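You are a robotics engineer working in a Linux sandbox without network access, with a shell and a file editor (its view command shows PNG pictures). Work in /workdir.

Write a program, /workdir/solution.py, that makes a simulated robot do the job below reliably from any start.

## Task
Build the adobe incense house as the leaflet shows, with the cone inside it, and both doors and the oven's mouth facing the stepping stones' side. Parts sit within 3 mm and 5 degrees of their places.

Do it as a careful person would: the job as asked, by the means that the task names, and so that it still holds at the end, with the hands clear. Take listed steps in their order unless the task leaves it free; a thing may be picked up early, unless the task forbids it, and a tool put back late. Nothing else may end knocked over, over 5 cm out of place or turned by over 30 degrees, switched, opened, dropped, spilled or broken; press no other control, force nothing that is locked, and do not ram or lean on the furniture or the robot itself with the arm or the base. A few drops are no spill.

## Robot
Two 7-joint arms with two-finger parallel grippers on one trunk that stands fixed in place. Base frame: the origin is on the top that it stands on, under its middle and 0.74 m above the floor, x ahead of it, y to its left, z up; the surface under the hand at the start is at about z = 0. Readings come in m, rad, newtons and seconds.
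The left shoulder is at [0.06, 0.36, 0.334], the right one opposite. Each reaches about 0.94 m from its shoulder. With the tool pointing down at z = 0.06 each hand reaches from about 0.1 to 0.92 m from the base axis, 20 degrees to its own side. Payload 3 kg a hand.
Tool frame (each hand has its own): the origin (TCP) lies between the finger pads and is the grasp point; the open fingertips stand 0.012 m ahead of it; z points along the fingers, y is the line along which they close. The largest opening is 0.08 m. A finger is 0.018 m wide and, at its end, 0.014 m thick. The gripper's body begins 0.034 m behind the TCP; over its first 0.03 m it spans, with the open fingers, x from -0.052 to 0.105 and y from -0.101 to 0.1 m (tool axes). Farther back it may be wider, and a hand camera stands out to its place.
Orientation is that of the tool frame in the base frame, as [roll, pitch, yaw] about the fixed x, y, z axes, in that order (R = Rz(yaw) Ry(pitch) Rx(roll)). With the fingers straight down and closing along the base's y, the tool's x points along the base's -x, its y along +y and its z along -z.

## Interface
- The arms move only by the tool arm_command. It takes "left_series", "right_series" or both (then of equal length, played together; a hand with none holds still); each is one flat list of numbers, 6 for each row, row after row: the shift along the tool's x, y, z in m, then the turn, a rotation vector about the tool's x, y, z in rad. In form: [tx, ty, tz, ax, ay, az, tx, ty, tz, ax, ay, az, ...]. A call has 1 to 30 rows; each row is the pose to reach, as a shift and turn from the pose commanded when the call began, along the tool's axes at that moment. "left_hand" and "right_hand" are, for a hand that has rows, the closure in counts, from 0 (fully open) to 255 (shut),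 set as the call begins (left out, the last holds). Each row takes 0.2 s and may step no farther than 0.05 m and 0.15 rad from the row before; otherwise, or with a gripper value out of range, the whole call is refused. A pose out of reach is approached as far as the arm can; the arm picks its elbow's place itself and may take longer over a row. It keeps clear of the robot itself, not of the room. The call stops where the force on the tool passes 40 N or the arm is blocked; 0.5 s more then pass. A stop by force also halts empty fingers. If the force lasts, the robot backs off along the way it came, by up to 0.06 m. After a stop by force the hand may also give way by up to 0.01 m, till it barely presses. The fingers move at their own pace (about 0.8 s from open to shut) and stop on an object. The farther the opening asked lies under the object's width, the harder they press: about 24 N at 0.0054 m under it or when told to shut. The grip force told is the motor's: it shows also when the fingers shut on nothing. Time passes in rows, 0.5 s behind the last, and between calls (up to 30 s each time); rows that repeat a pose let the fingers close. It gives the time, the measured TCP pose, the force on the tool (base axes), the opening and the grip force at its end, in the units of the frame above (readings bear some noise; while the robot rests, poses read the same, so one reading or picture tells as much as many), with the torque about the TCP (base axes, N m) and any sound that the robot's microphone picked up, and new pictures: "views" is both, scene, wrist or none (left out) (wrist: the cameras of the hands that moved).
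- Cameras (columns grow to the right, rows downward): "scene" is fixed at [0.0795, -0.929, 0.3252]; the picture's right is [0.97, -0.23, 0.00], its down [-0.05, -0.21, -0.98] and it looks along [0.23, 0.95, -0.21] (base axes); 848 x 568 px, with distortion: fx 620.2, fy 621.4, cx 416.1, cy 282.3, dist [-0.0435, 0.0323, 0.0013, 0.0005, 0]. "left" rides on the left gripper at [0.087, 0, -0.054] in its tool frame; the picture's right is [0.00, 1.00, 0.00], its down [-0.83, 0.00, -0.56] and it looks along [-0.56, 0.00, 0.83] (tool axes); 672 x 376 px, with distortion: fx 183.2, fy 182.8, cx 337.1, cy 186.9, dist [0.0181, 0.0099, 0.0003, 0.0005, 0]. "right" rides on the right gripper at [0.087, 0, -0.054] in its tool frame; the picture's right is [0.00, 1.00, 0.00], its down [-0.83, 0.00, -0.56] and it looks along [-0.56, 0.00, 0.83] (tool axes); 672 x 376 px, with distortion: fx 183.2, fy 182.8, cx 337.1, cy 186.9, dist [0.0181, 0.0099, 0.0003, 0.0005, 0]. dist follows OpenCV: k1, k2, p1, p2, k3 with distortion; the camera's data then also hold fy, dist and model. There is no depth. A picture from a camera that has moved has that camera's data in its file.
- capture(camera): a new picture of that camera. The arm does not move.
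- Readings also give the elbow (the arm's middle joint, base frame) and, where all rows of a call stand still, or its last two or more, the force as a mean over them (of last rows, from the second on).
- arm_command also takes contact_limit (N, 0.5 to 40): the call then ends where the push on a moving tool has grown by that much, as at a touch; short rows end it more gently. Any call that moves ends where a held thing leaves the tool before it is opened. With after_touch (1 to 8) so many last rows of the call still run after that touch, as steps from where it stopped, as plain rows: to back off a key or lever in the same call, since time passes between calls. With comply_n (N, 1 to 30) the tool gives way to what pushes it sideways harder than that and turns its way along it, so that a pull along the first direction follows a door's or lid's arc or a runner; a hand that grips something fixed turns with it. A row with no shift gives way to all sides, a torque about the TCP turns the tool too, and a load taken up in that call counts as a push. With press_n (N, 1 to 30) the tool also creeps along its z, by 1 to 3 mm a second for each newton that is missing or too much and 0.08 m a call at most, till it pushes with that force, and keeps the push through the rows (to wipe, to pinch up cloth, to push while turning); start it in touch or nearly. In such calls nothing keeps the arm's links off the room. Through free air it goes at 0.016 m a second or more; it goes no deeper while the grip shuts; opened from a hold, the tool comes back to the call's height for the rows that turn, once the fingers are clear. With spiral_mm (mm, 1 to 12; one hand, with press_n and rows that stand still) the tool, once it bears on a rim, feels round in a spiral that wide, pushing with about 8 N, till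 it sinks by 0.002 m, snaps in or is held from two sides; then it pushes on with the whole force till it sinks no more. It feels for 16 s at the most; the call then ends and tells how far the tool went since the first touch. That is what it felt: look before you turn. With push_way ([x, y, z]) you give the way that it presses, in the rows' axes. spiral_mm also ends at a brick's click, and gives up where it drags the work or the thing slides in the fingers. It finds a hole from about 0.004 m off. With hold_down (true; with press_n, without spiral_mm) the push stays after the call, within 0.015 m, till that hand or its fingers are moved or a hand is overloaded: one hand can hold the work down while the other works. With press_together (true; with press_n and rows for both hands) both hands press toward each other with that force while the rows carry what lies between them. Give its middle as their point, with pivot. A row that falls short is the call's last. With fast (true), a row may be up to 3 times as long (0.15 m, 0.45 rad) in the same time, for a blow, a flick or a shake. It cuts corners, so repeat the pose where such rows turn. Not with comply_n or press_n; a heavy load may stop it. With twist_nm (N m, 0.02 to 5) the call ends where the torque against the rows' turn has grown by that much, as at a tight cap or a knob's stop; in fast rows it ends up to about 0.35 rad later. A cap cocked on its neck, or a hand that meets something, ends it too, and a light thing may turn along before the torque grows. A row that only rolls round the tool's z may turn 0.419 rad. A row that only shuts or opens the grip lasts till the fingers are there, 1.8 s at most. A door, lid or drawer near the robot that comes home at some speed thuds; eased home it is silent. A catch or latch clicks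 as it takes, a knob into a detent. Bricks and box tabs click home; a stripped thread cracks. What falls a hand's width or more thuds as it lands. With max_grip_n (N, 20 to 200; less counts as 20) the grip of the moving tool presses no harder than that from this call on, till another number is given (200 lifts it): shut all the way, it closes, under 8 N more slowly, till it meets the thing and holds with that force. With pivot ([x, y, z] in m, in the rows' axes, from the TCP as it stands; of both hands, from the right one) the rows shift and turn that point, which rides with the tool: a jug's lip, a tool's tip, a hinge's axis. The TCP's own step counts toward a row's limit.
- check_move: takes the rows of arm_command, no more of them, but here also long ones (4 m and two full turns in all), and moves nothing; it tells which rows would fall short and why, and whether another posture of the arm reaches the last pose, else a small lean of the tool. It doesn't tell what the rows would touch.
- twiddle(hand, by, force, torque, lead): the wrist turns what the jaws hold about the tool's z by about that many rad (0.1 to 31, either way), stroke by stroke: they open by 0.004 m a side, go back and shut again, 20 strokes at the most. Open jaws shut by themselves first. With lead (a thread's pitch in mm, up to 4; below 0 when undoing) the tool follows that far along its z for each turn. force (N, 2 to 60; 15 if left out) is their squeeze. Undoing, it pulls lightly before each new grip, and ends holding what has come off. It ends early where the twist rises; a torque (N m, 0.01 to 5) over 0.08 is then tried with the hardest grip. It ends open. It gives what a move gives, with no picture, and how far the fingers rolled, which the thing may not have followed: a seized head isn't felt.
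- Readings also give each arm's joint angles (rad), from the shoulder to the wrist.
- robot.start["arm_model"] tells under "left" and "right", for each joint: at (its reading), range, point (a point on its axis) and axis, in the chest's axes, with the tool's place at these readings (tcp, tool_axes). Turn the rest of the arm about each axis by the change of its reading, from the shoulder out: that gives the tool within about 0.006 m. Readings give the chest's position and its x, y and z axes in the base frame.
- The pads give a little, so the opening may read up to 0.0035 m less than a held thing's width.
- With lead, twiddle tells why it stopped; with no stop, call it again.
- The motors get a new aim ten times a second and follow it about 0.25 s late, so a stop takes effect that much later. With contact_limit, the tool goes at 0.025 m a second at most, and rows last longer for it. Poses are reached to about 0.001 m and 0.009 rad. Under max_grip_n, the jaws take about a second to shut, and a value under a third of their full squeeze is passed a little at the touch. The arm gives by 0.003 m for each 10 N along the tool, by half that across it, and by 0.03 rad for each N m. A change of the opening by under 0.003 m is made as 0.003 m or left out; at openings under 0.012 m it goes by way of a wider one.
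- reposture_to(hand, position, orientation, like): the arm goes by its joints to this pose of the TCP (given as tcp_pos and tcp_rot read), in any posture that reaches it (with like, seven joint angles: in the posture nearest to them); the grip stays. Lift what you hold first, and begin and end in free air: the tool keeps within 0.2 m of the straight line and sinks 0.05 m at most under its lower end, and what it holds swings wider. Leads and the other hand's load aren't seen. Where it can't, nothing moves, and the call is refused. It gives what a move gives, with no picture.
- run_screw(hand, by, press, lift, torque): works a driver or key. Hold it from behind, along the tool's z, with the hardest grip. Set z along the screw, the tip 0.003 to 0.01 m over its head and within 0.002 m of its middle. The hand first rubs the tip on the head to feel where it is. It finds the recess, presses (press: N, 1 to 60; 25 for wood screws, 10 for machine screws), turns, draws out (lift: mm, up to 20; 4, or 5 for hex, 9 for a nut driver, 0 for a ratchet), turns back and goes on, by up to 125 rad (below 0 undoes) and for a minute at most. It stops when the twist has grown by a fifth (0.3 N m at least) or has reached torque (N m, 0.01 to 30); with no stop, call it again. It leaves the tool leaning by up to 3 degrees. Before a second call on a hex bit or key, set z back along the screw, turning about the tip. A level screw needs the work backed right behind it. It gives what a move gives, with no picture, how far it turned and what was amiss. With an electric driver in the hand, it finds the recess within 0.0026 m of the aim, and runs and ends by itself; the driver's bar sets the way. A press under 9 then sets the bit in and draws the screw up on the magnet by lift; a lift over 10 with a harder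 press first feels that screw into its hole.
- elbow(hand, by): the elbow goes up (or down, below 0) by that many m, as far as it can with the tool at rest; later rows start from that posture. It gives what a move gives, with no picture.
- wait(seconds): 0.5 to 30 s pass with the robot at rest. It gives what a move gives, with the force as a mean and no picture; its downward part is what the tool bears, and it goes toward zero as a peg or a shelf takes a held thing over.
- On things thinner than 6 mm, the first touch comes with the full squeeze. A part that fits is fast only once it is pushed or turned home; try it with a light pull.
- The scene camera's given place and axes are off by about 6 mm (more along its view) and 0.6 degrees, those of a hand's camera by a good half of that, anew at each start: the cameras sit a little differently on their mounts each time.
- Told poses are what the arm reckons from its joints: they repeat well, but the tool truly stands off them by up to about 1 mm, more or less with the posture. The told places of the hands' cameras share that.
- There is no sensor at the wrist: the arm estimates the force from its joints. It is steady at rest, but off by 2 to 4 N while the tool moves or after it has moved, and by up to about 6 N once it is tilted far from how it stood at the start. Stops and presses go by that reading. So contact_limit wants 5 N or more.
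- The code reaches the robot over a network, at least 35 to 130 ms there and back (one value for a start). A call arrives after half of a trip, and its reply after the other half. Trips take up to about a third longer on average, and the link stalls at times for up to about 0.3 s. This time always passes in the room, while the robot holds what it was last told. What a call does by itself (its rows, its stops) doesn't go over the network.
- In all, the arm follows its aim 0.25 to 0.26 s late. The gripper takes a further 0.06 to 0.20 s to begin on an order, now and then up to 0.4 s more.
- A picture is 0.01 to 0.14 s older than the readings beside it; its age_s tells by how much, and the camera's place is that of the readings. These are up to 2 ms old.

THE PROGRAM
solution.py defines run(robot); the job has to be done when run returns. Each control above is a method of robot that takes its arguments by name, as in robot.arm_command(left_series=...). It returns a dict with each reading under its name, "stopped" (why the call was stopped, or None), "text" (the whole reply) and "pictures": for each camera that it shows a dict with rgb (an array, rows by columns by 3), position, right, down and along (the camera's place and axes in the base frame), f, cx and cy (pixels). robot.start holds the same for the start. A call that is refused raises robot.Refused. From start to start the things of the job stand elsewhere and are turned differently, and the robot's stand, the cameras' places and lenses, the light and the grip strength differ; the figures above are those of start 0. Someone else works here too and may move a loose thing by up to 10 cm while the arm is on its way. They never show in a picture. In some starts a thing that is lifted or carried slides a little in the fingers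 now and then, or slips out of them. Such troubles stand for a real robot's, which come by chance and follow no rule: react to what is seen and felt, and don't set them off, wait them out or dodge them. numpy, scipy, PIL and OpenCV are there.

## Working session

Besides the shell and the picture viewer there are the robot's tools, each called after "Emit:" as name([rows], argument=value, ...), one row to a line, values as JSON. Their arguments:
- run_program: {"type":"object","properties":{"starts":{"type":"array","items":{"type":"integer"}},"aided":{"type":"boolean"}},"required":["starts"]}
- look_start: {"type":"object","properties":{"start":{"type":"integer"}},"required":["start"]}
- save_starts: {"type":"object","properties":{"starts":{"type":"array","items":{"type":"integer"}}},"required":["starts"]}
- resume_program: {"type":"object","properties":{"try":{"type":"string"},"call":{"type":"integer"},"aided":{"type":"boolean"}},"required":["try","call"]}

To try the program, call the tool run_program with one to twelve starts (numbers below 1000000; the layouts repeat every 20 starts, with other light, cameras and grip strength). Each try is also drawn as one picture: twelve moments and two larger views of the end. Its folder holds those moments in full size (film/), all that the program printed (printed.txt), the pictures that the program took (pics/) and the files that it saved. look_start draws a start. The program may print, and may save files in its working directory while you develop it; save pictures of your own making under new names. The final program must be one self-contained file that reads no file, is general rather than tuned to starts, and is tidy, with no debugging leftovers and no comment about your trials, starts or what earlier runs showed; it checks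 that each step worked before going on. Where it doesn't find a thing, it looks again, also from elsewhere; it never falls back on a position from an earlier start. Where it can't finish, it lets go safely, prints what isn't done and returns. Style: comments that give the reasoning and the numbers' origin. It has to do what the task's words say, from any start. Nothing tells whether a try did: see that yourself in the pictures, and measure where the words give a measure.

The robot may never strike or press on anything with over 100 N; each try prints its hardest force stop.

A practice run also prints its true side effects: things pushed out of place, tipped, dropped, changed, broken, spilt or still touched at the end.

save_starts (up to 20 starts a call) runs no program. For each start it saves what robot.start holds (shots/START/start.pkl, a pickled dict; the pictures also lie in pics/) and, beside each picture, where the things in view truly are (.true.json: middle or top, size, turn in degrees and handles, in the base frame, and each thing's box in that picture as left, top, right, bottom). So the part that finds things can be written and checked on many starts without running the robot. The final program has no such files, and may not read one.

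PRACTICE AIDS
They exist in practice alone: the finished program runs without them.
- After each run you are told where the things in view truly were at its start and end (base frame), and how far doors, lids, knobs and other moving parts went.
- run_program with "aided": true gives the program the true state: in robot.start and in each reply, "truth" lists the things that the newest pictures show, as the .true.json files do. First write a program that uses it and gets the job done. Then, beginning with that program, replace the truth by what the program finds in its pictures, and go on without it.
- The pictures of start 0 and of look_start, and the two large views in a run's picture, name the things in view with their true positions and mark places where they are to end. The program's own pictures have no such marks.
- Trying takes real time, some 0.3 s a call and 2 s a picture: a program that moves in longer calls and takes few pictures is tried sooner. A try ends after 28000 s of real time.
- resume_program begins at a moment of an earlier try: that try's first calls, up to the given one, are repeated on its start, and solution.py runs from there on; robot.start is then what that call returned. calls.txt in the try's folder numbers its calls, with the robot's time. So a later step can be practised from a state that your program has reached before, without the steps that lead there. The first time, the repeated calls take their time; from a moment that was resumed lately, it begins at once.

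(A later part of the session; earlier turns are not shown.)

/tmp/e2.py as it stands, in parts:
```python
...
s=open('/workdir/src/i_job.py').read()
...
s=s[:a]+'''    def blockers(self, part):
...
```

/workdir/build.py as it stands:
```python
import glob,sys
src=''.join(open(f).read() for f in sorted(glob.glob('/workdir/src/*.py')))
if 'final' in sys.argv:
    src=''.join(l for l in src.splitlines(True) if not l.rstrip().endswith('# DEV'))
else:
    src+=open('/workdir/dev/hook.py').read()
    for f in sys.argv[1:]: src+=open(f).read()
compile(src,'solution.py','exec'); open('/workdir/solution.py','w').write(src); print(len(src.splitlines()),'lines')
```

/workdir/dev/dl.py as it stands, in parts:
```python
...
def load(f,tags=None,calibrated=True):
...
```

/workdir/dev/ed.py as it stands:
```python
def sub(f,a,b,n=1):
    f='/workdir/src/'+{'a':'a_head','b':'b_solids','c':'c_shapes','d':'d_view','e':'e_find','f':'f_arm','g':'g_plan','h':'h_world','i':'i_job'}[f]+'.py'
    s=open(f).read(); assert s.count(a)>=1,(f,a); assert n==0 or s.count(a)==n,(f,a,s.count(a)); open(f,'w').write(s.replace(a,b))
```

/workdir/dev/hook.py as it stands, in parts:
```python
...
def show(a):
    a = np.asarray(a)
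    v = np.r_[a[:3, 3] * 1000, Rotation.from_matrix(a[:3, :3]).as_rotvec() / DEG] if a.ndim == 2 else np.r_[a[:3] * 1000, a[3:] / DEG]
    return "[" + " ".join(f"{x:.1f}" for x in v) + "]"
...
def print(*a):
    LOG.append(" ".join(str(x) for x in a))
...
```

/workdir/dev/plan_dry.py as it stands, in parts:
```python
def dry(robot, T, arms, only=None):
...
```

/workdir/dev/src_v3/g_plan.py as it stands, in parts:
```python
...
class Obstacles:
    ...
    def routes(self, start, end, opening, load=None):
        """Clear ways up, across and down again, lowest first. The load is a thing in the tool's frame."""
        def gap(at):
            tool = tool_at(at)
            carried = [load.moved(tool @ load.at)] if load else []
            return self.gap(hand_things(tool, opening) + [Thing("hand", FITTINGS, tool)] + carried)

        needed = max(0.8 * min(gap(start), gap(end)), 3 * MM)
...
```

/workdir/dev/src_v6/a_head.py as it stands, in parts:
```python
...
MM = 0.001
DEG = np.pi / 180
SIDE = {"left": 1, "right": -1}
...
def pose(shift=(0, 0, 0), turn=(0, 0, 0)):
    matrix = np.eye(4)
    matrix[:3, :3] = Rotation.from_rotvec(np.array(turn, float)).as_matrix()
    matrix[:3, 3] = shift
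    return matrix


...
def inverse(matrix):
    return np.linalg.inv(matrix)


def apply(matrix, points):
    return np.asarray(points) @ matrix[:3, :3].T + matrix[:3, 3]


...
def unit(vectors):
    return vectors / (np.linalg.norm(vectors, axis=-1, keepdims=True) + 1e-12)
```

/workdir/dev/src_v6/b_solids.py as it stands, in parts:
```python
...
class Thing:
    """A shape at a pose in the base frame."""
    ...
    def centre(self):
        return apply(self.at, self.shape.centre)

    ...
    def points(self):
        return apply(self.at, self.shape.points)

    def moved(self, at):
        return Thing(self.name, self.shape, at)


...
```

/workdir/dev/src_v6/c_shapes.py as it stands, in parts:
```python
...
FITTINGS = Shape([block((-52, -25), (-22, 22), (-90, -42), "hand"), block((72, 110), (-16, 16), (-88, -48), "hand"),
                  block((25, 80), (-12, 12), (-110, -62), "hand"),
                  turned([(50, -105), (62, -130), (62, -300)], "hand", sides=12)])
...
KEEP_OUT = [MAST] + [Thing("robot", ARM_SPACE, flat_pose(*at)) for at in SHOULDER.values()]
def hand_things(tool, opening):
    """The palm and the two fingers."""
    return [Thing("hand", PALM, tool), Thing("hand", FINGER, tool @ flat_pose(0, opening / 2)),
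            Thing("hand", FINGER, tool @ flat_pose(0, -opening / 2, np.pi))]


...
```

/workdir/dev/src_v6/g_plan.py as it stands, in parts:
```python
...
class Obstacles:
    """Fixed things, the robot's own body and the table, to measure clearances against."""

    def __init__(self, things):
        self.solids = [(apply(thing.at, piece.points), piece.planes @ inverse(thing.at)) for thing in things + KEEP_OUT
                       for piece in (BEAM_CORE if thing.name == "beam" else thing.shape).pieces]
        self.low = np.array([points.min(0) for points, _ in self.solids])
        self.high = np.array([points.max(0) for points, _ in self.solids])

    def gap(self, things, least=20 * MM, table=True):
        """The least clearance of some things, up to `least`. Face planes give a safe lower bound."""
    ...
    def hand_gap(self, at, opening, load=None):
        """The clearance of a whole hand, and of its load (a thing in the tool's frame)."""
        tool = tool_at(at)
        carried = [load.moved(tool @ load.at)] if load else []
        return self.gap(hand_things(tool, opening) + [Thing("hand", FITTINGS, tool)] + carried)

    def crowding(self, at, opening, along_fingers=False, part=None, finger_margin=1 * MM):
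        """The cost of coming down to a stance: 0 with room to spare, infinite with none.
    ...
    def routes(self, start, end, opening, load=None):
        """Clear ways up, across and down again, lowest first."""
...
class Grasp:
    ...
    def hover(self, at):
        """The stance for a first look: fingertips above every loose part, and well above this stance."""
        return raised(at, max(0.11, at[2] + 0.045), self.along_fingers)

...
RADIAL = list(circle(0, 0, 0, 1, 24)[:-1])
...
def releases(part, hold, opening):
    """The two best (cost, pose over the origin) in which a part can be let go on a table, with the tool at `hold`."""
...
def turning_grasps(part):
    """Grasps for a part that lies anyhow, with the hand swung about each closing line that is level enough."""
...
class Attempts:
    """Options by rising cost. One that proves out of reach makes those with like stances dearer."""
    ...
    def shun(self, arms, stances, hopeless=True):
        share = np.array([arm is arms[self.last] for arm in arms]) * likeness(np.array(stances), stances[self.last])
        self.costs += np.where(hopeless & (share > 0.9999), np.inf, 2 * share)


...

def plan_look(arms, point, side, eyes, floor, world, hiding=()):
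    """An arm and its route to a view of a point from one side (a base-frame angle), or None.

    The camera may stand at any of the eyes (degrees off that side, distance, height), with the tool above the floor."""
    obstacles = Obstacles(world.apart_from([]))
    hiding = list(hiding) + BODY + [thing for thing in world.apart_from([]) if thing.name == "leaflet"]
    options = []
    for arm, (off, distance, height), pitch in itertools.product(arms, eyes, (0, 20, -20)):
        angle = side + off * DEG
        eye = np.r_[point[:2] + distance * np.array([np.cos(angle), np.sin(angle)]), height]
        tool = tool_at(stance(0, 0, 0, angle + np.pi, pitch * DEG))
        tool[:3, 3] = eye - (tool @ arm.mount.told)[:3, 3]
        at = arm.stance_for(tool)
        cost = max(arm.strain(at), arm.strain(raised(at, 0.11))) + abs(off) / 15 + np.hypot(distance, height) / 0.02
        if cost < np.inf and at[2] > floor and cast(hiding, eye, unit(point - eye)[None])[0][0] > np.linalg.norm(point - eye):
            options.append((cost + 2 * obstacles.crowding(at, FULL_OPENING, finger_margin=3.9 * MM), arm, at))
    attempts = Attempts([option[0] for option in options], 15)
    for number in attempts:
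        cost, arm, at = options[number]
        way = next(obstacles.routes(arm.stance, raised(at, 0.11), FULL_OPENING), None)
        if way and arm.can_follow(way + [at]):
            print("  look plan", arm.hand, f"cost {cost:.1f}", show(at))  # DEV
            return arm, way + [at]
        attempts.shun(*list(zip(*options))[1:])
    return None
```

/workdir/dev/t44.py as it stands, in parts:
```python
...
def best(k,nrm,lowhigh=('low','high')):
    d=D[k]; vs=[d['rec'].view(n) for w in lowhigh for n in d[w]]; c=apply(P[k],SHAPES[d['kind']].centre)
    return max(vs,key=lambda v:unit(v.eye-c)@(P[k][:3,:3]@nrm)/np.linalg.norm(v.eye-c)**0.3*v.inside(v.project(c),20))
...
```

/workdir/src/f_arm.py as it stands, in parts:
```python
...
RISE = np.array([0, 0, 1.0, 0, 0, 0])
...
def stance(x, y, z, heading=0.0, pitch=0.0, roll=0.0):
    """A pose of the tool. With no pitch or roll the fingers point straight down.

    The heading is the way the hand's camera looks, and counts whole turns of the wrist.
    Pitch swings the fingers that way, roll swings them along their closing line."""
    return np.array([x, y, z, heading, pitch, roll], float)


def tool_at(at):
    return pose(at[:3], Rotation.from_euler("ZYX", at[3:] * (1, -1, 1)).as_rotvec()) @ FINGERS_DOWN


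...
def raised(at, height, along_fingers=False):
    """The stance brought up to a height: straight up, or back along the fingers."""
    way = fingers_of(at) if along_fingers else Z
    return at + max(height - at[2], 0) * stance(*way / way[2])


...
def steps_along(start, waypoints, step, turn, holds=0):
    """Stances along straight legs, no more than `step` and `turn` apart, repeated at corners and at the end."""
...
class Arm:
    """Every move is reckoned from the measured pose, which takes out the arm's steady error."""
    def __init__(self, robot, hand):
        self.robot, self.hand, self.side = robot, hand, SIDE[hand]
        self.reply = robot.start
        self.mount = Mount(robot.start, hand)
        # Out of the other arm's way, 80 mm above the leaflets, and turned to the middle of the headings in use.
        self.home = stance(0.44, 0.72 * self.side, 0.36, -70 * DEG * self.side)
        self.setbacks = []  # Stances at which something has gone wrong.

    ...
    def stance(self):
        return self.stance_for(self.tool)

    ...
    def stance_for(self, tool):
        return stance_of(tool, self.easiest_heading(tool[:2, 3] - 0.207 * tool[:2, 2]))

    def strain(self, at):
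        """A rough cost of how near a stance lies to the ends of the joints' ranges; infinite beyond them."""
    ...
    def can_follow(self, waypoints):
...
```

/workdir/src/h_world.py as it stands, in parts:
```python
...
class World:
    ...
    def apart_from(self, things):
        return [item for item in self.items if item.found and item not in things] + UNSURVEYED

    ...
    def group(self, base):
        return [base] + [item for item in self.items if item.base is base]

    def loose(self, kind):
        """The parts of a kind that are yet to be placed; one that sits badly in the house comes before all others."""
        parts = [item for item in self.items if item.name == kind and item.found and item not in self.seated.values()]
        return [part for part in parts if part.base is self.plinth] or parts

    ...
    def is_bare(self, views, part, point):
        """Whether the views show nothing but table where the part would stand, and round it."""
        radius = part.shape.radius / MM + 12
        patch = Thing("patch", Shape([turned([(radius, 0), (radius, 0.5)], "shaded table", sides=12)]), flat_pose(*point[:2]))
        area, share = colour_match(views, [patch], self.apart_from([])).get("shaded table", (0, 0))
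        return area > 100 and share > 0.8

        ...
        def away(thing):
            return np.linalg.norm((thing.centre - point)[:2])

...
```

View /workdir/pics/a.png

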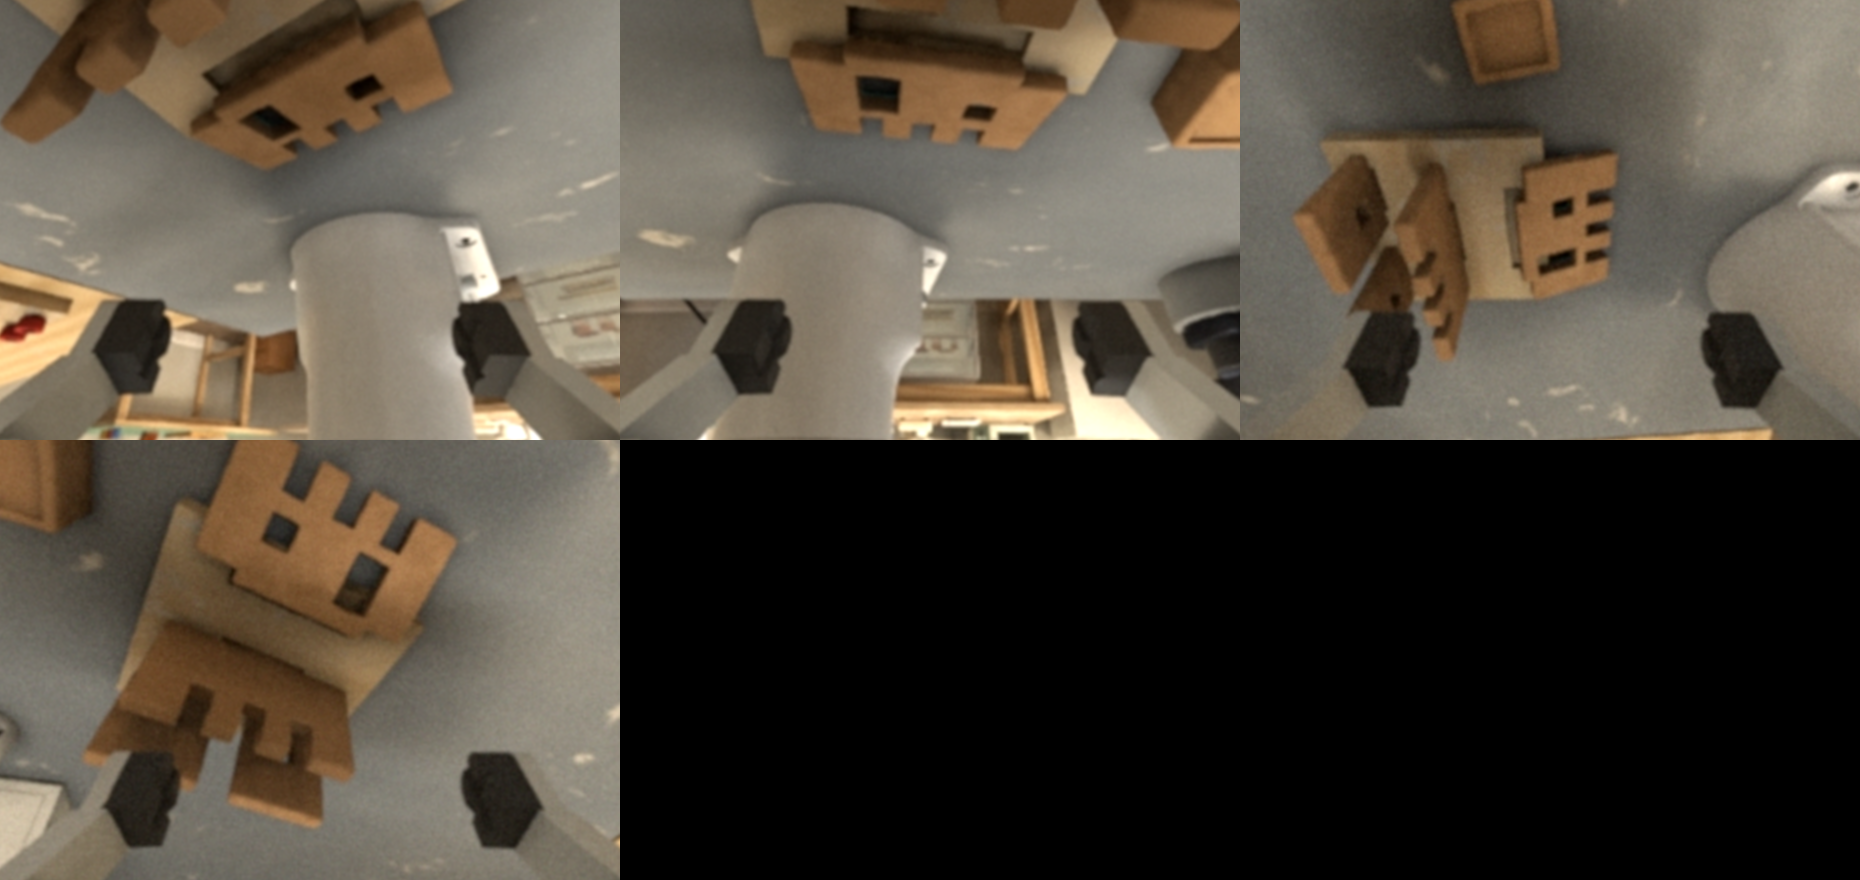

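```bash
cd /workdir && export OMP_NUM_THREADS=1; cat > dev/off.py <<'E'
# offline world helpers
exec(open('/workdir/dev/dl.py').read())
exec(open('/workdir/dev/hook.py').read().split('def record')[0])
exec(open('/workdir/dev/plan_dry.py').read())
import collections
class R:
    class Refused(Exception): pass
    def check_move(s,**k): return {}
LAY=pickle.load(open('/workdir/dev/layouts.pkl','rb'))
def setup(st):
    r=R(); r.start=pickle.load(open(f'/workdir/shots/{st}/start.pkl','rb')); arms=[Arm(r,h) for h in SIDE]
    for a in arms:
        t=tool_at(a.home); a.reply=dict(a.reply); a.reply[a.hand+'_tcp_pos']=t[:3,3]; a.reply[a.hand+'_tcp_rot']=Rotation.from_matrix(t[:3,:3]).as_euler('xyz')
    return arms,dry(r,LAY[st],arms,True)
def P6(v): return pose(np.array(v[:3])*MM,np.array(v[3:])*DEG)
E
cat > dev/t63.py <<'E'
exec(open('/workdir/dev/off.py').read())
arms,w=setup(8); part=w.loose('door wall')[0]; part.base=None; part.at=P6([265.9,275.6,26.4,78.2,-90.5,-64.1])
O=w.apart_from([part]); ob=Obstacles(O); C=collections.Counter(); best=[]
for g in turning_grasps(part):
    st=[(a,a.stance_for(part.at@g.tool)) for a in arms]; s=[max(a.strain(at),a.strain(g.hover(at))) for a,at in st]
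    if min(s)==np.inf: C['strain']+=1; continue
    at=st[int(np.argmin(s))][1]
    c=ob.crowding(at,g.wide,True,part)
    if c==np.inf:
        tool=tool_at(at); palm,*f=hand_things(tool,g.wide); rest=[palm,Thing('h',FITTINGS,tool)]
        why=tuple(sorted({n+':'+t.name for n,H,m in (('f',f,0.001),('p',rest,0.004)) for t in O+KEEP_OUT if (lambda o:(setattr(o,'solids',o.solids[:len(t.shape.pieces)]),setattr(o,'low',o.low[:len(t.shape.pieces)]),setattr(o,'high',o.high[:len(t.shape.pieces)]),o)[-1])(Obstacles([t])).gap(H,table=False)<m and np.linalg.norm(t.centre[:2]-at[:2])<0.3}|{n+':table' for n,H,m in (('f',f,0.001),('p',rest,0.004)) if min(x.points[:,2].min() for x in H)<m}))
        C[why]+=1; continue
    r=releases(part,g.tool,g.loose); C['ok' if r else 'no release']+=1; best.append((c+min(s)+g.cost,show(at),g.width,[round(x[0]) for x in r]))
for k,v in C.most_common(14): print(v,k)
for b in sorted(best)[:8]: print(b)
E
python3 dev/t63.py | cut -c1-200
```

```text
116 strain
88 ('f:table', 'p:plain wall', 'p:robot')
64 ('f:table', 'p:robot')
32 ('f:rack', 'f:table', 'p:plain wall', 'p:rack', 'p:robot', 'p:table')
29 ('f:table', 'p:plain wall', 'p:rack', 'p:robot', 'p:table')
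27 ('f:table', 'p:plain wall', 'p:robot', 'p:table')
20 ('f:rack', 'f:table', 'p:room', 'p:table')
17 ('f:table', 'p:room', 'p:table')
15 ('f:table', 'p:plain wall', 'p:room', 'p:table')
13 ('f:table',)
12 ('f:rack', 'f:table', 'p:plain wall', 'p:robot', 'p:table')
12 ('f:rack', 'f:table', 'p:robot', 'p:table')
12 ('f:table', 'p:robot', 'p:table')
11 ('f:table', 'p:plain wall', 'p:robot', 'p:room', 'p:table')
```

```bash
cd /workdir && export OMP_NUM_THREADS=1; cat > dev/drops.py <<'E'
import pickle,sys,glob,re,numpy as np
NAME={'holder':'incense holder','cone':'incense cone','beam':'roof beam','roof':'flat roof','room':'upper room','chimney':'chimney pot','oven':'dome oven','cactus':'clay cactus'}
for f in sorted(sum((glob.glob(f'/workdir/runs/{g}/calls.pkl') for g in sys.argv[1:]),[])):
    C=pickle.load(open(f,'rb')); L=open(f.replace('calls.pkl','log.txt')).read().split('\n'); out=[]
    for i,c in enumerate(C):
        if 'held thing left' in str(c[3].get('stopped')):
            h='left' if 'left_series' in c[2] else 'right'
            g=[l for l in L[:c[1]+1] if l.startswith('   grip ')][-1]; kind=re.match(r'   grip (\D+) ',g).group(1)
            p=np.array(c[3][h+'_tcp_pos']); res=''
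            gi=max(j for j in range(i) if C[j][2].get(h+'_hand')==255)
            for d in C[i:i+60]:
                t=d[3].get('truth',[]); t=t if isinstance(t,list) else t['things']
                m=[x for x in t if x['name']==NAME.get(kind,kind) and np.linalg.norm(np.array(x['centre'][:2])-p[:2])<0.25]
                if m and d[0]=='capture': x=min(m,key=lambda x:np.linalg.norm(np.array(x['centre'][:2])-p[:2])); res=f"{x['centre']} tilt {x['tilt']}"; break
            out.append(f"{kind} +{i-gi} calls, tcp {p.round(2)} -> {res}")
    done=[l[:20] for l in L if l.startswith(('The house is','Not done','CRASH'))]
    if out: print(f.split('/')[-2],done,*out,sep=' | ')
    else: print(f.split('/')[-2][4:]+('' if done==['The house is built.'] else '*'),end=' ')
E
python3 dev/drops.py '01[6-9]*' '02*' | cut -c1-420
```

```text
start2* start2* start2* start40* start42* start49 020_start50 | ['Not done: plain wall'] | plain wall +4 calls, tcp [0.38 0.27 0.12] -> [0.403, 0.271, 0.029] tilt 73
start53 020_start59 | ['Not done: upper room'] | room +6 calls, tcp [0.44 0.25 0.15] -> [0.56, 0.217, 0.018] tilt 175
start61* start63* 021_start64 | [] | oven +4 calls, tcp [0.38 0.17 0.12] -> [0.205, 0.067, 0.034] tilt 0 | plain wall +4 calls, tcp [0.18 0.19 0.1 ] -> [0.379, 0.169, 0.042] tilt 0
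start66* start67* start68* start71* start76* 022_start80 | ['Not done: chimney po'] | chimney +127 calls, tcp [ 0.36 -0.46  0.25] -> [0.316, -0.466, 0.015] tilt 115
start82* start89 start93 start102* start72* start74 start75 start77 start78* start91 start96* start105 start110 start112 025_start113 | ['The house is built.'] | beam +6 calls, tcp [ 0.33 -0.26  0.18] -> [0.359, -0.22, 0.005] tilt 90
025_start116 | ['The house is built.'] | oven +4 calls, tcp [0.39 0.11 0.11] -> [0.302, 0.072, 0.021] tilt 92 | oven +3 calls, tcp [0.3  0.07 0.05] -> [0.295, 0.066, 0.019] tilt 103
start118 start119 025_start122 | ['The house is built.'] | roof +4 calls, tcp [ 0.36 -0.29  0.1 ] -> [0.362, -0.303, 0.011] tilt 0
start120 start121 start123 start124 start126 026_start127 | ['The house is built.'] | beam +4 calls, tcp [ 0.22 -0.21  0.11] -> [0.224, -0.21, 0.016] tilt 12
026_start128 | ['Not done: door wall,'] | door wall +4 calls, tcp [0.27 0.27 0.12] -> [0.235, 0.28, 0.015] tilt 109
start129 
```

```bash
cd /workdir && sed -n '/^class Shape/,$p' src/b_solids.py; sed -n '113,140p' src/c_shapes.py; sed -n '/^CELL/,$p' src/e_find.py
```

```text
class Shape:
    def __init__(self, pieces, marks=()):
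        self.pieces, self.marks = list(pieces), list(marks)
        self.points = np.vstack([piece.points for piece in self.pieces])
        self.low, self.high = self.points.min(0), self.points.max(0)
        self.centre = (self.low + self.high) / 2
        self.radius = np.linalg.norm(self.points - self.centre, axis=1).max()

    def scatter(self, nearest, farthest):
        """Up to a hundred random points that lie so far outside."""
        points = np.random.default_rng(0).uniform(self.low - farthest, self.high + farthest, (4000, 3))
        away = self.distance(points)
        return points[(away > nearest) & (away < farthest)][:100]

    def bulk(self):
        return self.scatter(-np.inf, 0)

    def distance(self, points):
        """About how far outside the points lie; negative inside."""
        return np.min([(points @ piece.planes[:, :3].T + piece.planes[:, 3]).max(1) for piece in self.pieces], axis=0)


class Thing:
    """A shape at a pose in the base frame."""

    def __init__(self, name, shape, at):
        self.name, self.shape, self.at = name, shape, at

    @property
    def centre(self):
        return apply(self.at, self.shape.centre)

    @property
    def points(self):
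        return apply(self.at, self.shape.points)

    def moved(self, at):
        return Thing(self.name, self.shape, at)


def cast(things, eye, rays):
    """For each ray the distance to the first thing, that thing's index and its colour there."""
    depth = np.full(len(rays), np.inf)
    index = np.full(len(rays), -1)
    colour = np.full(len(rays), "", object)
    for number, thing in enumerate(things):
        to_centre = thing.centre - eye
        near = np.nonzero(to_centre @ to_centre - (rays @ to_centre) ** 2 < thing.shape.radius ** 2)[0]
        if not len(near):
            continue
        own_eye, own_rays = apply(inverse(thing.at), eye), rays[near] @ thing.at[:3, :3]
        for piece in thing.shape.pieces:
            reach = piece.hit(own_eye, own_rays)
            first = reach < depth[near]
            depth[near[first]], index[near[first]], colour[near[first]] = reach[first], number, piece.colour
    return depth, index, colour


def top_heights(things, points):
    """The height of the topmost of the things, or else of the table, at each point's x and y."""
    eye = np.r_[points[0, :2], 100]
    rays = unit(points * (1, 1, 0) - eye)
    return np.maximum(eye[2] + rays[:, 2] * cast(things, eye, rays)[0], 0)


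def overlap(thing, other):
    """The share of a thing's bulk that lies within another."""
    return np.mean(other.shape.distance(apply(inverse(other.at) @ thing.at, thing.shape.bulk)) < 0)


                  turned([(50, -105), (62, -130), (62, -300)], "hand", sides=12)])
# Three corners of a finger's dark pad, as the hand's own camera sees them.
PAD_CORNERS = np.array([(8.8, 9.3, 8.7), (8.8, 9.4, -5.4), (-8.8, 8.4, -6.25)])

SHOULDER = {hand: np.array([0.06, 0.36 * side]) for hand, side in SIDE.items()}
ARM_FOOT = Shape([turned([(74, 0), (70, 60), (58, 140)], "robot", sides=16), turned([(60, 0), (62, 400)], "robot", sides=16),
                  Piece([(x, y * s, z) for s in (-1, 1) for x, y, z in ((0, 74, 0), (-130, 95, 0), (-130, 50, 90), (0, 55, 110))], "robot")])
MAST = Thing("robot", Shape([Piece(np.vstack([circle(0, 0, 0, 36, 12), circle(-90, 0, 400, 36, 12)]), "robot")]), np.eye(4))
BODY = [MAST] + [Thing("robot", ARM_FOOT, flat_pose(*at)) for at in SHOULDER.values()]
# The controller keeps a hand about 30 mm off the arms' feet and shoulders.
ARM_SPACE = Shape([turned([(92, 0), (92, 160)], "robot", sides=24), turned([(92, 160), (118, 260), (118, 400)], "robot", sides=16)])
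KEEP_OUT = [MAST] + [Thing("robot", ARM_SPACE, flat_pose(*at)) for at in SHOULDER.values()]


def hand_things(tool, opening):
    """The palm and the two fingers."""
    return [Thing("hand", PALM, tool), Thing("hand", FINGER, tool @ flat_pose(0, opening / 2)),
            Thing("hand", FINGER, tool @ flat_pose(0, -opening / 2, np.pi))]


def make(kind, at):
    return Thing(kind, SHAPES[kind], at)


CELL = 3 * MM
QUARTER_TURNS = Rotation.create_group("O")


def colour_maps(overviews, part):
    colours = {piece.colour for piece in part.shape.pieces}
    return [np.float32(np.max([membership(colour, overview.tones) for colour in colours], 0)) for overview in overviews]


def colour_spots(overviews, part, others):
    """Up to three places where a lost part's colours show with nothing known to account for them, likeliest first."""
    xs, ys = np.arange(-0.05, 0.7, CELL), np.arange(-0.65, 0.65, CELL)
    covers, maps = [overview.cover(others) for overview in overviews], colour_maps(overviews, part)
    # It may lie on the table or on one of the bases. Few parts roll farther than 0.2 m.
    scores = np.max([level_scores(overviews, level_weights(overviews, covers, xs, ys, z), maps, xs, ys, z)[0]
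                     for z in (6 * MM, 20 * MM)], 0)
    scores = cv2.GaussianBlur(scores, (0, 0), 1.5) / (1 + (np.hypot(xs - part.centre[0], ys[:, None] - part.centre[1]) / 0.25) ** 2)
    for _ in range(3):
        row, column = np.unravel_index(scores.argmax(), scores.shape)
        if scores[row, column] > 0.25:
            print(f"     spot {part.name} {scores[row, column]:.2f} {xs[column]:.3f} {ys[row]:.3f}")  # DEV
            yield np.array([xs[column], ys[row], 0])
        cv2.circle(scores, (int(column), int(row)), int(60 * MM / CELL), 0, -1)


def colour_volumes(overviews, part, others, point):
    """For a box of cells round a point: the level scores for a part's colours, the heights above what is
    known to be there, and the box's first corner."""
    xs, ys, zs = point[0] + np.arange(-50, 51) * CELL, point[1] + np.arange(-50, 51) * CELL, np.arange(-1, 45) * CELL
    covers, maps = [overview.cover(others) for overview in overviews], colour_maps(overviews, part)
    # These views are so near that a single one would count as proof.
    inside, beside = np.transpose([level_scores(overviews, level_weights(overviews, covers, xs, ys, z) / 4, maps, xs, ys, z)
                                   for z in zs], (1, 3, 2, 0))
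    inside[..., 0], beside[..., 0] = -1, 0.7
    ground = top_heights(others, np.stack(np.broadcast_arrays(xs[:, None], ys, 0), -1).reshape(-1, 3))
    return inside, beside, zs - ground.reshape(len(xs), len(ys), 1), np.array([xs[0], ys[0], zs[0]])


def rough_poses(part, inside, beside, heights, corner, level):
    """The three likeliest poses of a part, either lying level on one of its six sides or anyhow.

    A crowd of random poses climbs toward those in which the part's inside has its colour and the air beside it has not."""
    random, shape = np.random.default_rng(0), part.shape
    shell = shape.scatter(2 * MM, 8 * MM)
    outward = unit(np.transpose([shape.distance(shell + axis * MM) - shape.distance(shell - axis * MM) for axis in (X, Y, Z)]))
    probes = shape.bulk - shape.centre, shell - shape.centre

    def score(centres, turns):
        body, air = (((turns.as_matrix() @ own.T + (centres - corner)[..., None]) / CELL).transpose(1, 0, 2) for own in probes)
        coloured, clear, height = (ndimage.map_coordinates(volume, cells, order=1, mode="nearest")
                                   for volume, cells in ((inside, body), (beside, air), (heights, body)))
        # Views from above tell nothing of the air over and under a part, and leave its height open;
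        # but it most likely lies on something that is known.
        sideways = (1.05 - (turns.as_matrix()[:, 2] @ outward.T) ** 2) ** 2
        floating = np.clip(height.min(1) / (12 * MM), 0.1, 1)
        return np.maximum(coloured.mean(1), 0) ** 1.5 * np.average(clear, 1, sideways) * (1 - 0.4 * floating)

    cells = np.indices(inside.shape).reshape(3, -1).T * CELL
    chances = np.maximum(inside, 0).ravel() ** 4 * np.exp(-np.linalg.norm(cells - (0.15, 0.15, 0), axis=1) / 0.05)
    centres = corner + random.choice(cells, 2400, p=chances / chances.sum())
    axes = Z if level else np.ones(3)
    turns = Rotation.from_rotvec(random.normal(0, 4, centres.shape) * axes) * QUARTER_TURNS[random.integers(24, size=len(centres))]
    scores = score(centres, turns)
    for step in np.geomspace(1, 0.05, 70):
        trial = centres + random.normal(0, step * shape.radius / 5, centres.shape)
        trial_turns = Rotation.from_rotvec(random.normal(0, step * 0.4, centres.shape) * axes) * turns
        scores = np.c_[scores, score(trial, trial_turns)]
        better, kept = scores.argmax(1)[:, None] > 0, np.argsort(-scores.max(1))[:int(len(scores) * 0.965)]
        centres, scores = np.where(better, trial, centres)[kept], scores.max(1)[kept]
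        turns = Rotation.from_quat(np.where(better, trial_turns.as_quat(), turns.as_quat())[kept])
    found = []
    for centre, turn, own_score in zip(centres, turns.as_rotvec(), scores):
        trial = part.moved(pose(centre, turn) @ pose(-shape.centre))
        if own_score > max(0.5 * scores[0], 0.12) and all(overlap(trial, other) < 0.7 for other in found):
            found.append(trial)
            print(f"       rough {level} {own_score:.2f}", show(pose(centre, turn))) if len(found) < 4 and os.environ.get("V") else 0  # DEV
    return found[:3]


def look_alikes(thing):
    """The thing, turned about its middle in each way that leaves the box round it much the same."""
    size, middle, found = thing.shape.high - thing.shape.low, pose(thing.shape.centre), {}
    for turn in QUARTER_TURNS:
        axes = turn.as_matrix().round() + 0.0
        if np.abs(np.abs(axes) @ size - size).max() < 14 * MM:
            key = axes[:, 2] if thing.name in ROUND + ("oven",) else np.abs(axes[:, 0]) if thing.name == "beam" else axes
            found.setdefault(key.tobytes(), thing.moved(thing.at @ middle @ pose(turn=turn.as_rotvec()) @ inverse(middle)))
    return list(found.values())


def recognise(overviews, part, others, point):
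    """The evidence for a part's best pose near a point, any way up, that pose's support, and the part in that pose."""
    views = [overview.view for overview in overviews]

    def judged(trial, reaches):
        fit(views, [freedom := Freedom([trial], pose(trial.centre), [5 * MM] * 3, [10 * DEG] * 3)], others, reaches)
        if any(overlap(trial, other) > 0.6 for other in others):
            return 0, 0, trial
        # Where nothing tells one end from the other, upright is likeliest. The oven's mouth is left for later.
        evidence = edge_evidence(views, trial, others) + 8 * trial.at[2, 2]
        if has_patch(trial) and trial.name != "oven":
            evidence += patch_evidence(views, trial, others) / 4
        return evidence, freedom.support, trial

    volumes = colour_volumes(overviews, part, others, point)
    trials = rough_poses(part, *volumes, True) + rough_poses(part, *volumes, False) if volumes[0].max() > 0.4 else []
    if np.linalg.norm((part.centre - point)[:2]) < 0.15:
        trials.append(part.moved(part.at))
    results = [judged(trial, (8, 5, 3, 2)) for trial in trials] or [(0, 0, None)]
    for _ in range(2):
        best = max(results, key=lambda result: result[0])
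        if best[1] > 0.35:
            results += [judged(trial, (6, 4, 2.5, 2)) for trial in look_alikes(best[2])]
            print("     alikes", part.name, *[f"{e:.0f}/{s:.2f}/{tilt_of(t.at) / DEG:.0f}" for e, s, t in sorted(results, key=lambda result: -result[0])[:8]])  # DEV
        if max(result[0] for result in results) < best[0] + 20:
            break
    return max(results, key=lambda result: result[0])
```

```bash
cd /workdir && export OMP_NUM_THREADS=1; python3 - <<'E'
exec(open('/workdir/dev/ed.py').read())
sub('g','''def plan_look(''','''def slides(part, world):
    """(cost, shift) for each way in which a part can slide out to where it has more room."""
    def room(shift):
        return obstacles.gap([part.moved(pose(shift) @ part.at)], 70 * MM, table=False)

    obstacles = Obstacles(world.apart_from([part]))
    now = room((0, 0, 0))
    # A part that is sunk in a slot cannot slide; any other may rub along what it leans on.
    for way in RADIAL if now > -4 * MM else []:
        options = []
        for length in np.arange(10, 150, 10) * MM:
            then, (x, y, _) = room(way * length), part.centre + way * length
            if then < min(now, 0) - 1.5 * MM:
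                break
            if then > max(now, 0) + 10 * MM:
                options.append(((70 * MM - then) / (8 * MM) + length / (50 * MM) + np.hypot(x - 0.32, y / 2) / 0.08, length))
        if options and world.is_bare(world.views, part, part.centre + way * min(options)[1]):
            yield min(options)[0], way * min(options)[1]


def behind(part, way, heading, pitch, floor):
    """The stance of shut fingers 4 mm behind a part, with their tips at the floor; None if they would hardly catch it."""
    def gap(at):
        return min(Obstacles([part], ()).gap(hand_things(tool_at(at), 0)[1:], 0.1, table=False), 0.1)

    ahead = stance(*way)
    at = stance(*part.centre[:2], floor + (12 * np.cos(pitch) + 9.3 * abs(np.sin(pitch))) * MM, heading, pitch)
    at -= (part.shape.radius + 30 * MM) * ahead
    for _ in range(4):
        at += (gap(at) - 4 * MM) * ahead
    return at if gap(at + 3 * MM * RISE + 8 * MM * ahead) < 0 else None


def plan_push(arms, part, world):
    """An arm, its route to behind a part, and the stroke with which its shut fingers slide that into the open; or None."""
    obstacles, options = Obstacles(world.apart_from([part])), []
    # The fingertips pass 2 mm over the table, the beams' board or one of the thicker bases.
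    for (cost, shift), turn, pitch, floor in itertools.product(
            slides(part, world), (0, 90, 180, 270), (0, -20, 20, -35), (2, 8, 17.5)):
        at = behind(part, unit(shift), np.arctan2(shift[1], shift[0]) + turn * DEG, pitch * DEG, floor * MM)
        if at is not None:
            stroke = stance(*shift + 4 * MM * unit(shift))
            cost += floor / 10 + obstacles.crowding(at, 0, part=part)
            if cost < np.inf and all(obstacles.hand_gap(step, 0) > 1 * MM for step in steps_along(at, [at + stroke], 0.01, 1)):
                cost += obstacles.crowding(at + stroke, 0)
                for arm in arms:
                    start = arm.stance_for(tool_at(at))
                    options.append((cost + max(map(arm.strain, (start, start + stroke, raised(start, 0.11)))), arm, start, stroke))
    attempts = Attempts([option[0] for option in options], 30)
    for number in attempts:
        cost, arm, start, stroke = options[number]
        way = next(obstacles.routes(arm.stance, raised(start, 0.11), 0), None)
        if way and arm.can_follow(way + [start, start + stroke, raised(start + stroke, 0.11)]):
            print("  push plan", part.name, arm.hand, f"cost {cost:.1f}", show(start), show(stroke), len(options))  # DEV
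            return arm, way + [start], stroke
        attempts.shun(*list(zip(*options))[1:3])
    return None


def plan_look(''')
sub('g','''    def __init__(self, things):
        self.solids = [(apply(thing.at, piece.points), piece.planes @ inverse(thing.at)) for thing in things + KEEP_OUT
''','''    def __init__(self, things, body=KEEP_OUT):
        self.solids = [(apply(thing.at, piece.points), piece.planes @ inverse(thing.at)) for thing in [*things, *body]
''')
sub('g','''    def gap(at):
        return min(Obstacles([part], ()).gap(hand_things(tool_at(at), 0)[1:], 0.1, table=False), 0.1)

    ahead = stance(*way)
''','''    def gap(at):
        return solid.gap(hand_things(tool_at(at), 0)[1:], 0.1, table=False)

    solid, ahead = Obstacles([part], ()), stance(*way)
''')
E
python3 build.py; cat dev/dl.py | head -20
cat > dev/t64.py <<'E'
exec(open('/workdir/dev/off.py').read())
arms,w=setup(8); part=w.loose('door wall')[0]; part.base=None; part.at=P6([265.9,275.6,26.4,78.2,-90.5,-64.1])
print([(round(c,1),s[:2]*1000) for c,s in slides(part,w)])
t0=time.time(); p=plan_push(arms,part,w); print(time.time()-t0)
E
python3 dev/t64.py | cut -c1-600
```

```text
2636 lines
import os,glob,pickle,sys,json,time
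for f in sorted(glob.glob('/workdir/src/*.py')): exec(compile(open(f).read(),f,'exec'))
np.set_printoptions(precision=1,suppress=True,linewidth=200,floatmode="fixed",sign=" ")
def vec(T): return np.r_[T[:3,3]*1000,Rotation.from_matrix(T[:3,:3]).as_rotvec()/DEG]
def draw(view,things,others=(),scale=2,crop=None,gain=1.2,edges=True):
    im=cv2.resize(np.clip(view.rgb[...,::-1]*float(gain),0,255).astype('uint8'),None,fx=scale,fy=scale,interpolation=cv2.INTER_CUBIC)
    allp=[]
    for t in things:
        o=visible_outline(view,t,[u for u in list(things)+list(others) if u is not t])
        if not len(o[0]): continue
        px=view.project(apply(t.at,o[0])); n,tg,w=measure_edges(view,t,o,2); allp.append(px)
        for p,q,ww in zip(px,tg,w):
            ok=ww>0 and np.linalg.norm(p-q)<1.3
            cv2.circle(im,tuple(int(round(v*16)) for v in (p+0.5)*scale-0.5),10 if scale<3 else 16,(0,255,0) if ok else (255,0,255),-1,cv2.LINE_AA,4)
    if crop:
        c=np.vstack(allp) if allp else np.array([[336,188.]]); c=(c.min(0)+c.max(0))/2*scale
        im=cv2.getRectSubPix(im,crop,tuple(np.round(c)+0.5))
    return im
def sheet(ims,n,name='/workdir/pics/a.png'):
    ims=list(ims)+[np.zeros_like(ims[0])]*(-len(ims)%n)
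[(np.float64(12.2), array([   0.0,  140.0])), (np.float64(10.8), array([-23.3,  86.9])), (np.float64(10.0), array([-30.0,  52.0])), (np.float64(9.7), array([-35.4,  35.4])), (np.float64(9.5), array([-34.6,  20.0])), (np.float64(9.3), array([-38.6,  10.4])), (np.float64(9.3), array([-40.0,   0.0])), (np.float64(9.5), array([-38.6, -10.4])), (np.float64(9.4), array([-43.3, -25.0])), (np.float64(9.2), array([-99.0, -99.0])), (np.float64(11.2), array([ -70.0, -121.2]))]
4.670279264450073
```

```bash
cd /workdir && export OMP_NUM_THREADS=1; cat > dev/t64.py <<'E'
exec(open('/workdir/dev/off.py').read())
arms,w=setup(8); part=w.loose('door wall')[0]; part.base=None; part.at=P6([265.9,275.6,26.4,78.2,-90.5,-64.1])
O=w.apart_from([part]); ob=Obstacles(O)
def why(at):
    tool=tool_at(at); palm,*f=hand_things(tool,0); rest=[palm,Thing('h',FITTINGS,tool)]
    return sorted({n+':'+t.name+'%.0f'%(g*1000) for n,H,m in (('f',f,0.001),('p',rest,0.004)) for t in O+KEEP_OUT+[part] if (g:=Obstacles([t],()).gap(H,table=False))<m})
for c,shift in slides(part,w):
  if round(shift[0]*1000) not in (-40,0,-99): continue
  for turn,pitch,floor in itertools.product((0,90,180,270),(0,-20,20,-35),(2,17.5)):
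    at=behind(part, unit(shift), np.arctan2(shift[1], shift[0]) + turn * DEG, pitch * DEG, floor * MM)
    if at is None: continue
    e=at+stance(*shift)
    a,b=why(at),why(e)
    if len(a)+len(b)<3: print(shift[:2]*1000,turn,pitch,floor,show(at),a,b,[round(x.strain(x.stance_for(tool_at(at))),1) for x in arms])
E
python3 dev/t64.py | cut -c1-200 | head -50
```

```text
[   0.0  140.0] 0 -20 17.5 [235.0 209.2 32.0 90.0 -20.0 0.0] ['p:plain wall-16'] ['p:robot-18'] [np.float64(11.0), np.float64(2.5)]
[   0.0  140.0] 180 20 17.5 [235.0 209.2 32.0 270.0 20.0 0.0] ['p:plain wall-16'] ['p:robot-18'] [np.float64(7.8), np.float64(4.9)]
[   0.0  140.0] 270 0 17.5 [235.0 203.8 29.5 360.0 0.0 0.0] [] ['f:door wall-4', 'p:robot-27'] [np.float64(5.4), np.float64(0.3)]
[-40.0   0.0] 180 0 17.5 [284.4 280.2 29.5 360.0 0.0 0.0] ['p:plain wall-12'] ['f:door wall-10'] [np.float64(5.2), np.float64(1.3)]
[-99.0 -99.0] 90 0 17.5 [289.8 335.0 29.5 -45.0 0.0 0.0] ['p:plain wall-4'] ['p:robot-22'] [np.float64(5.4), np.float64(5.5)]
```

```bash
cd /workdir && export OMP_NUM_THREADS=1; python3 - <<'E'
s=open('/workdir/src/g_plan.py').read()
a=s.index('def slides('); b=s.index('def plan_look(')
s=s[:a]+'''def slides(part, obstacles):
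    """Each way in which a part can slide to where it has more room, with the (cost, length) of such slides."""
    def room(shift):
        return obstacles.gap([part.moved(pose(shift) @ part.at)], 70 * MM, table=False)

    now = room((0, 0, 0))
    # A part that is sunk in a slot cannot slide; any other may rub along what it leans on.
    for way in RADIAL if now > -4 * MM else []:
        options = []
        for length in np.arange(10, 150, 10) * MM:
            then, (x, y, _) = room(way * length), part.centre + way * length
            if then < min(now, 0) - 1.5 * MM:
                break
            if then > max(now, 0) + 8 * MM:
                options.append(((70 * MM - then) / (8 * MM) + length / (50 * MM) + np.hypot(x - 0.32, y / 2) / 0.08, length))
        if options:
            yield way, sorted(options)


def pushing_stances(part, way):
    """(cost, stance) of shut fingers 4 mm behind a part, low enough to catch 3 mm of its side."""
    def gap(at):
        return solid.gap(hand_things(tool_at(at), 0)[1:], 0.1, table=False)

    solid, ahead = Obstacles([part], ()), stance(*way)
    # The fingertips pass 2 mm over the table, the beams' board or one of the thicker bases.
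    for floor, aside, turn, pitch in itertools.product(
            np.array([2, 8, 17.5]) * MM, (0, -0.25, 0.25), np.arange(0, 360, 45) * DEG, np.array([0, -20, 20, -35]) * DEG):
        x, y, _ = part.centre + part.shape.radius * (aside * np.cross(Z, way) - way) - 30 * MM * way
        at = stance(x, y, floor + (12 * np.cos(pitch) + 9.3 * abs(np.sin(pitch))) * MM, np.arctan2(way[1], way[0]) + turn, pitch)
        for _ in range(4):
            at += (gap(at) - 4 * MM) * ahead
        if gap(at + 3 * MM * RISE + 8 * MM * ahead) < 0:
            # Off its middle, or with an edge of the fingers, the part is apt to turn away.
            yield floor / (10 * MM) + 6 * abs(aside) + abs(np.sin(2 * turn)), at


def plan_push(arms, part, world):
    """An arm, its route to behind a part, and the stroke with which its shut fingers slide that into the open; or None."""
    obstacles, options = Obstacles(world.apart_from([part])), []
    for way, lengths in slides(part, obstacles):
        lengths = [option for option in lengths if world.is_bare(world.views, part, part.centre + way * option[1])]
        for cost, at in pushing_stances(part, way) if lengths else []:
            cost += obstacles.crowding(at, 0, part=part)
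            free = 0
            while cost < np.inf and free < 0.15 and obstacles.hand_gap(at + stance(*way * (free + 10 * MM)), 0) > 1 * MM:
                free += 10 * MM
            for more, length in [option for option in lengths if option[1] < free][:3]:
                stroke = stance(*way * (length + 4 * MM))
                more += obstacles.crowding(at + stroke, 0)
                for arm in arms:
                    start = arm.stance_for(tool_at(at))
                    strain = max(map(arm.strain, (start, start + stroke, raised(start, 0.11))))
                    options.append((cost + more + strain, arm, start, stroke))
    attempts = Attempts([option[0] for option in options], 40)
    for number in attempts:
        cost, arm, start, stroke = options[number]
        way = next(obstacles.routes(arm.stance, raised(start, 0.11), 0), None)
        if way and arm.can_follow(way + [start, start + stroke, raised(start + stroke, 0.11)]):
            print("  push plan", part.name, arm.hand, f"cost {cost:.1f}", show(start), show(stroke), len(options))  # DEV
            return arm, way + [start], stroke
        attempts.shun(*list(zip(*options))[1:3])
    return None


'''+s[b:]
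open('/workdir/src/g_plan.py','w').write(s)
E
cat > dev/t64.py <<'E'
exec(open('/workdir/dev/off.py').read())
arms,w=setup(8); part=w.loose('door wall')[0]; part.base=None; part.at=P6([265.9,275.6,26.4,78.2,-90.5,-64.1])
t0=time.time(); p=plan_push(arms,part,w); print(time.time()-t0)
w.loose('plain wall')[0].found=False
t0=time.time(); p=plan_push(arms,part,w); print(time.time()-t0)
E
python3 dev/t64.py | cut -c1-600
```

```text
  push plan door wall right cost 21.2 [239.2 201.9 29.5 15.0 0.0 0.0] [-16.6 61.8 0.0 0.0 0.0 0.0] 6
27.97476291656494
  push plan door wall right cost 16.2 [255.6 203.3 29.5 15.0 0.0 0.0] [-16.6 61.8 0.0 0.0 0.0 0.0] 298
26.40100884437561
```

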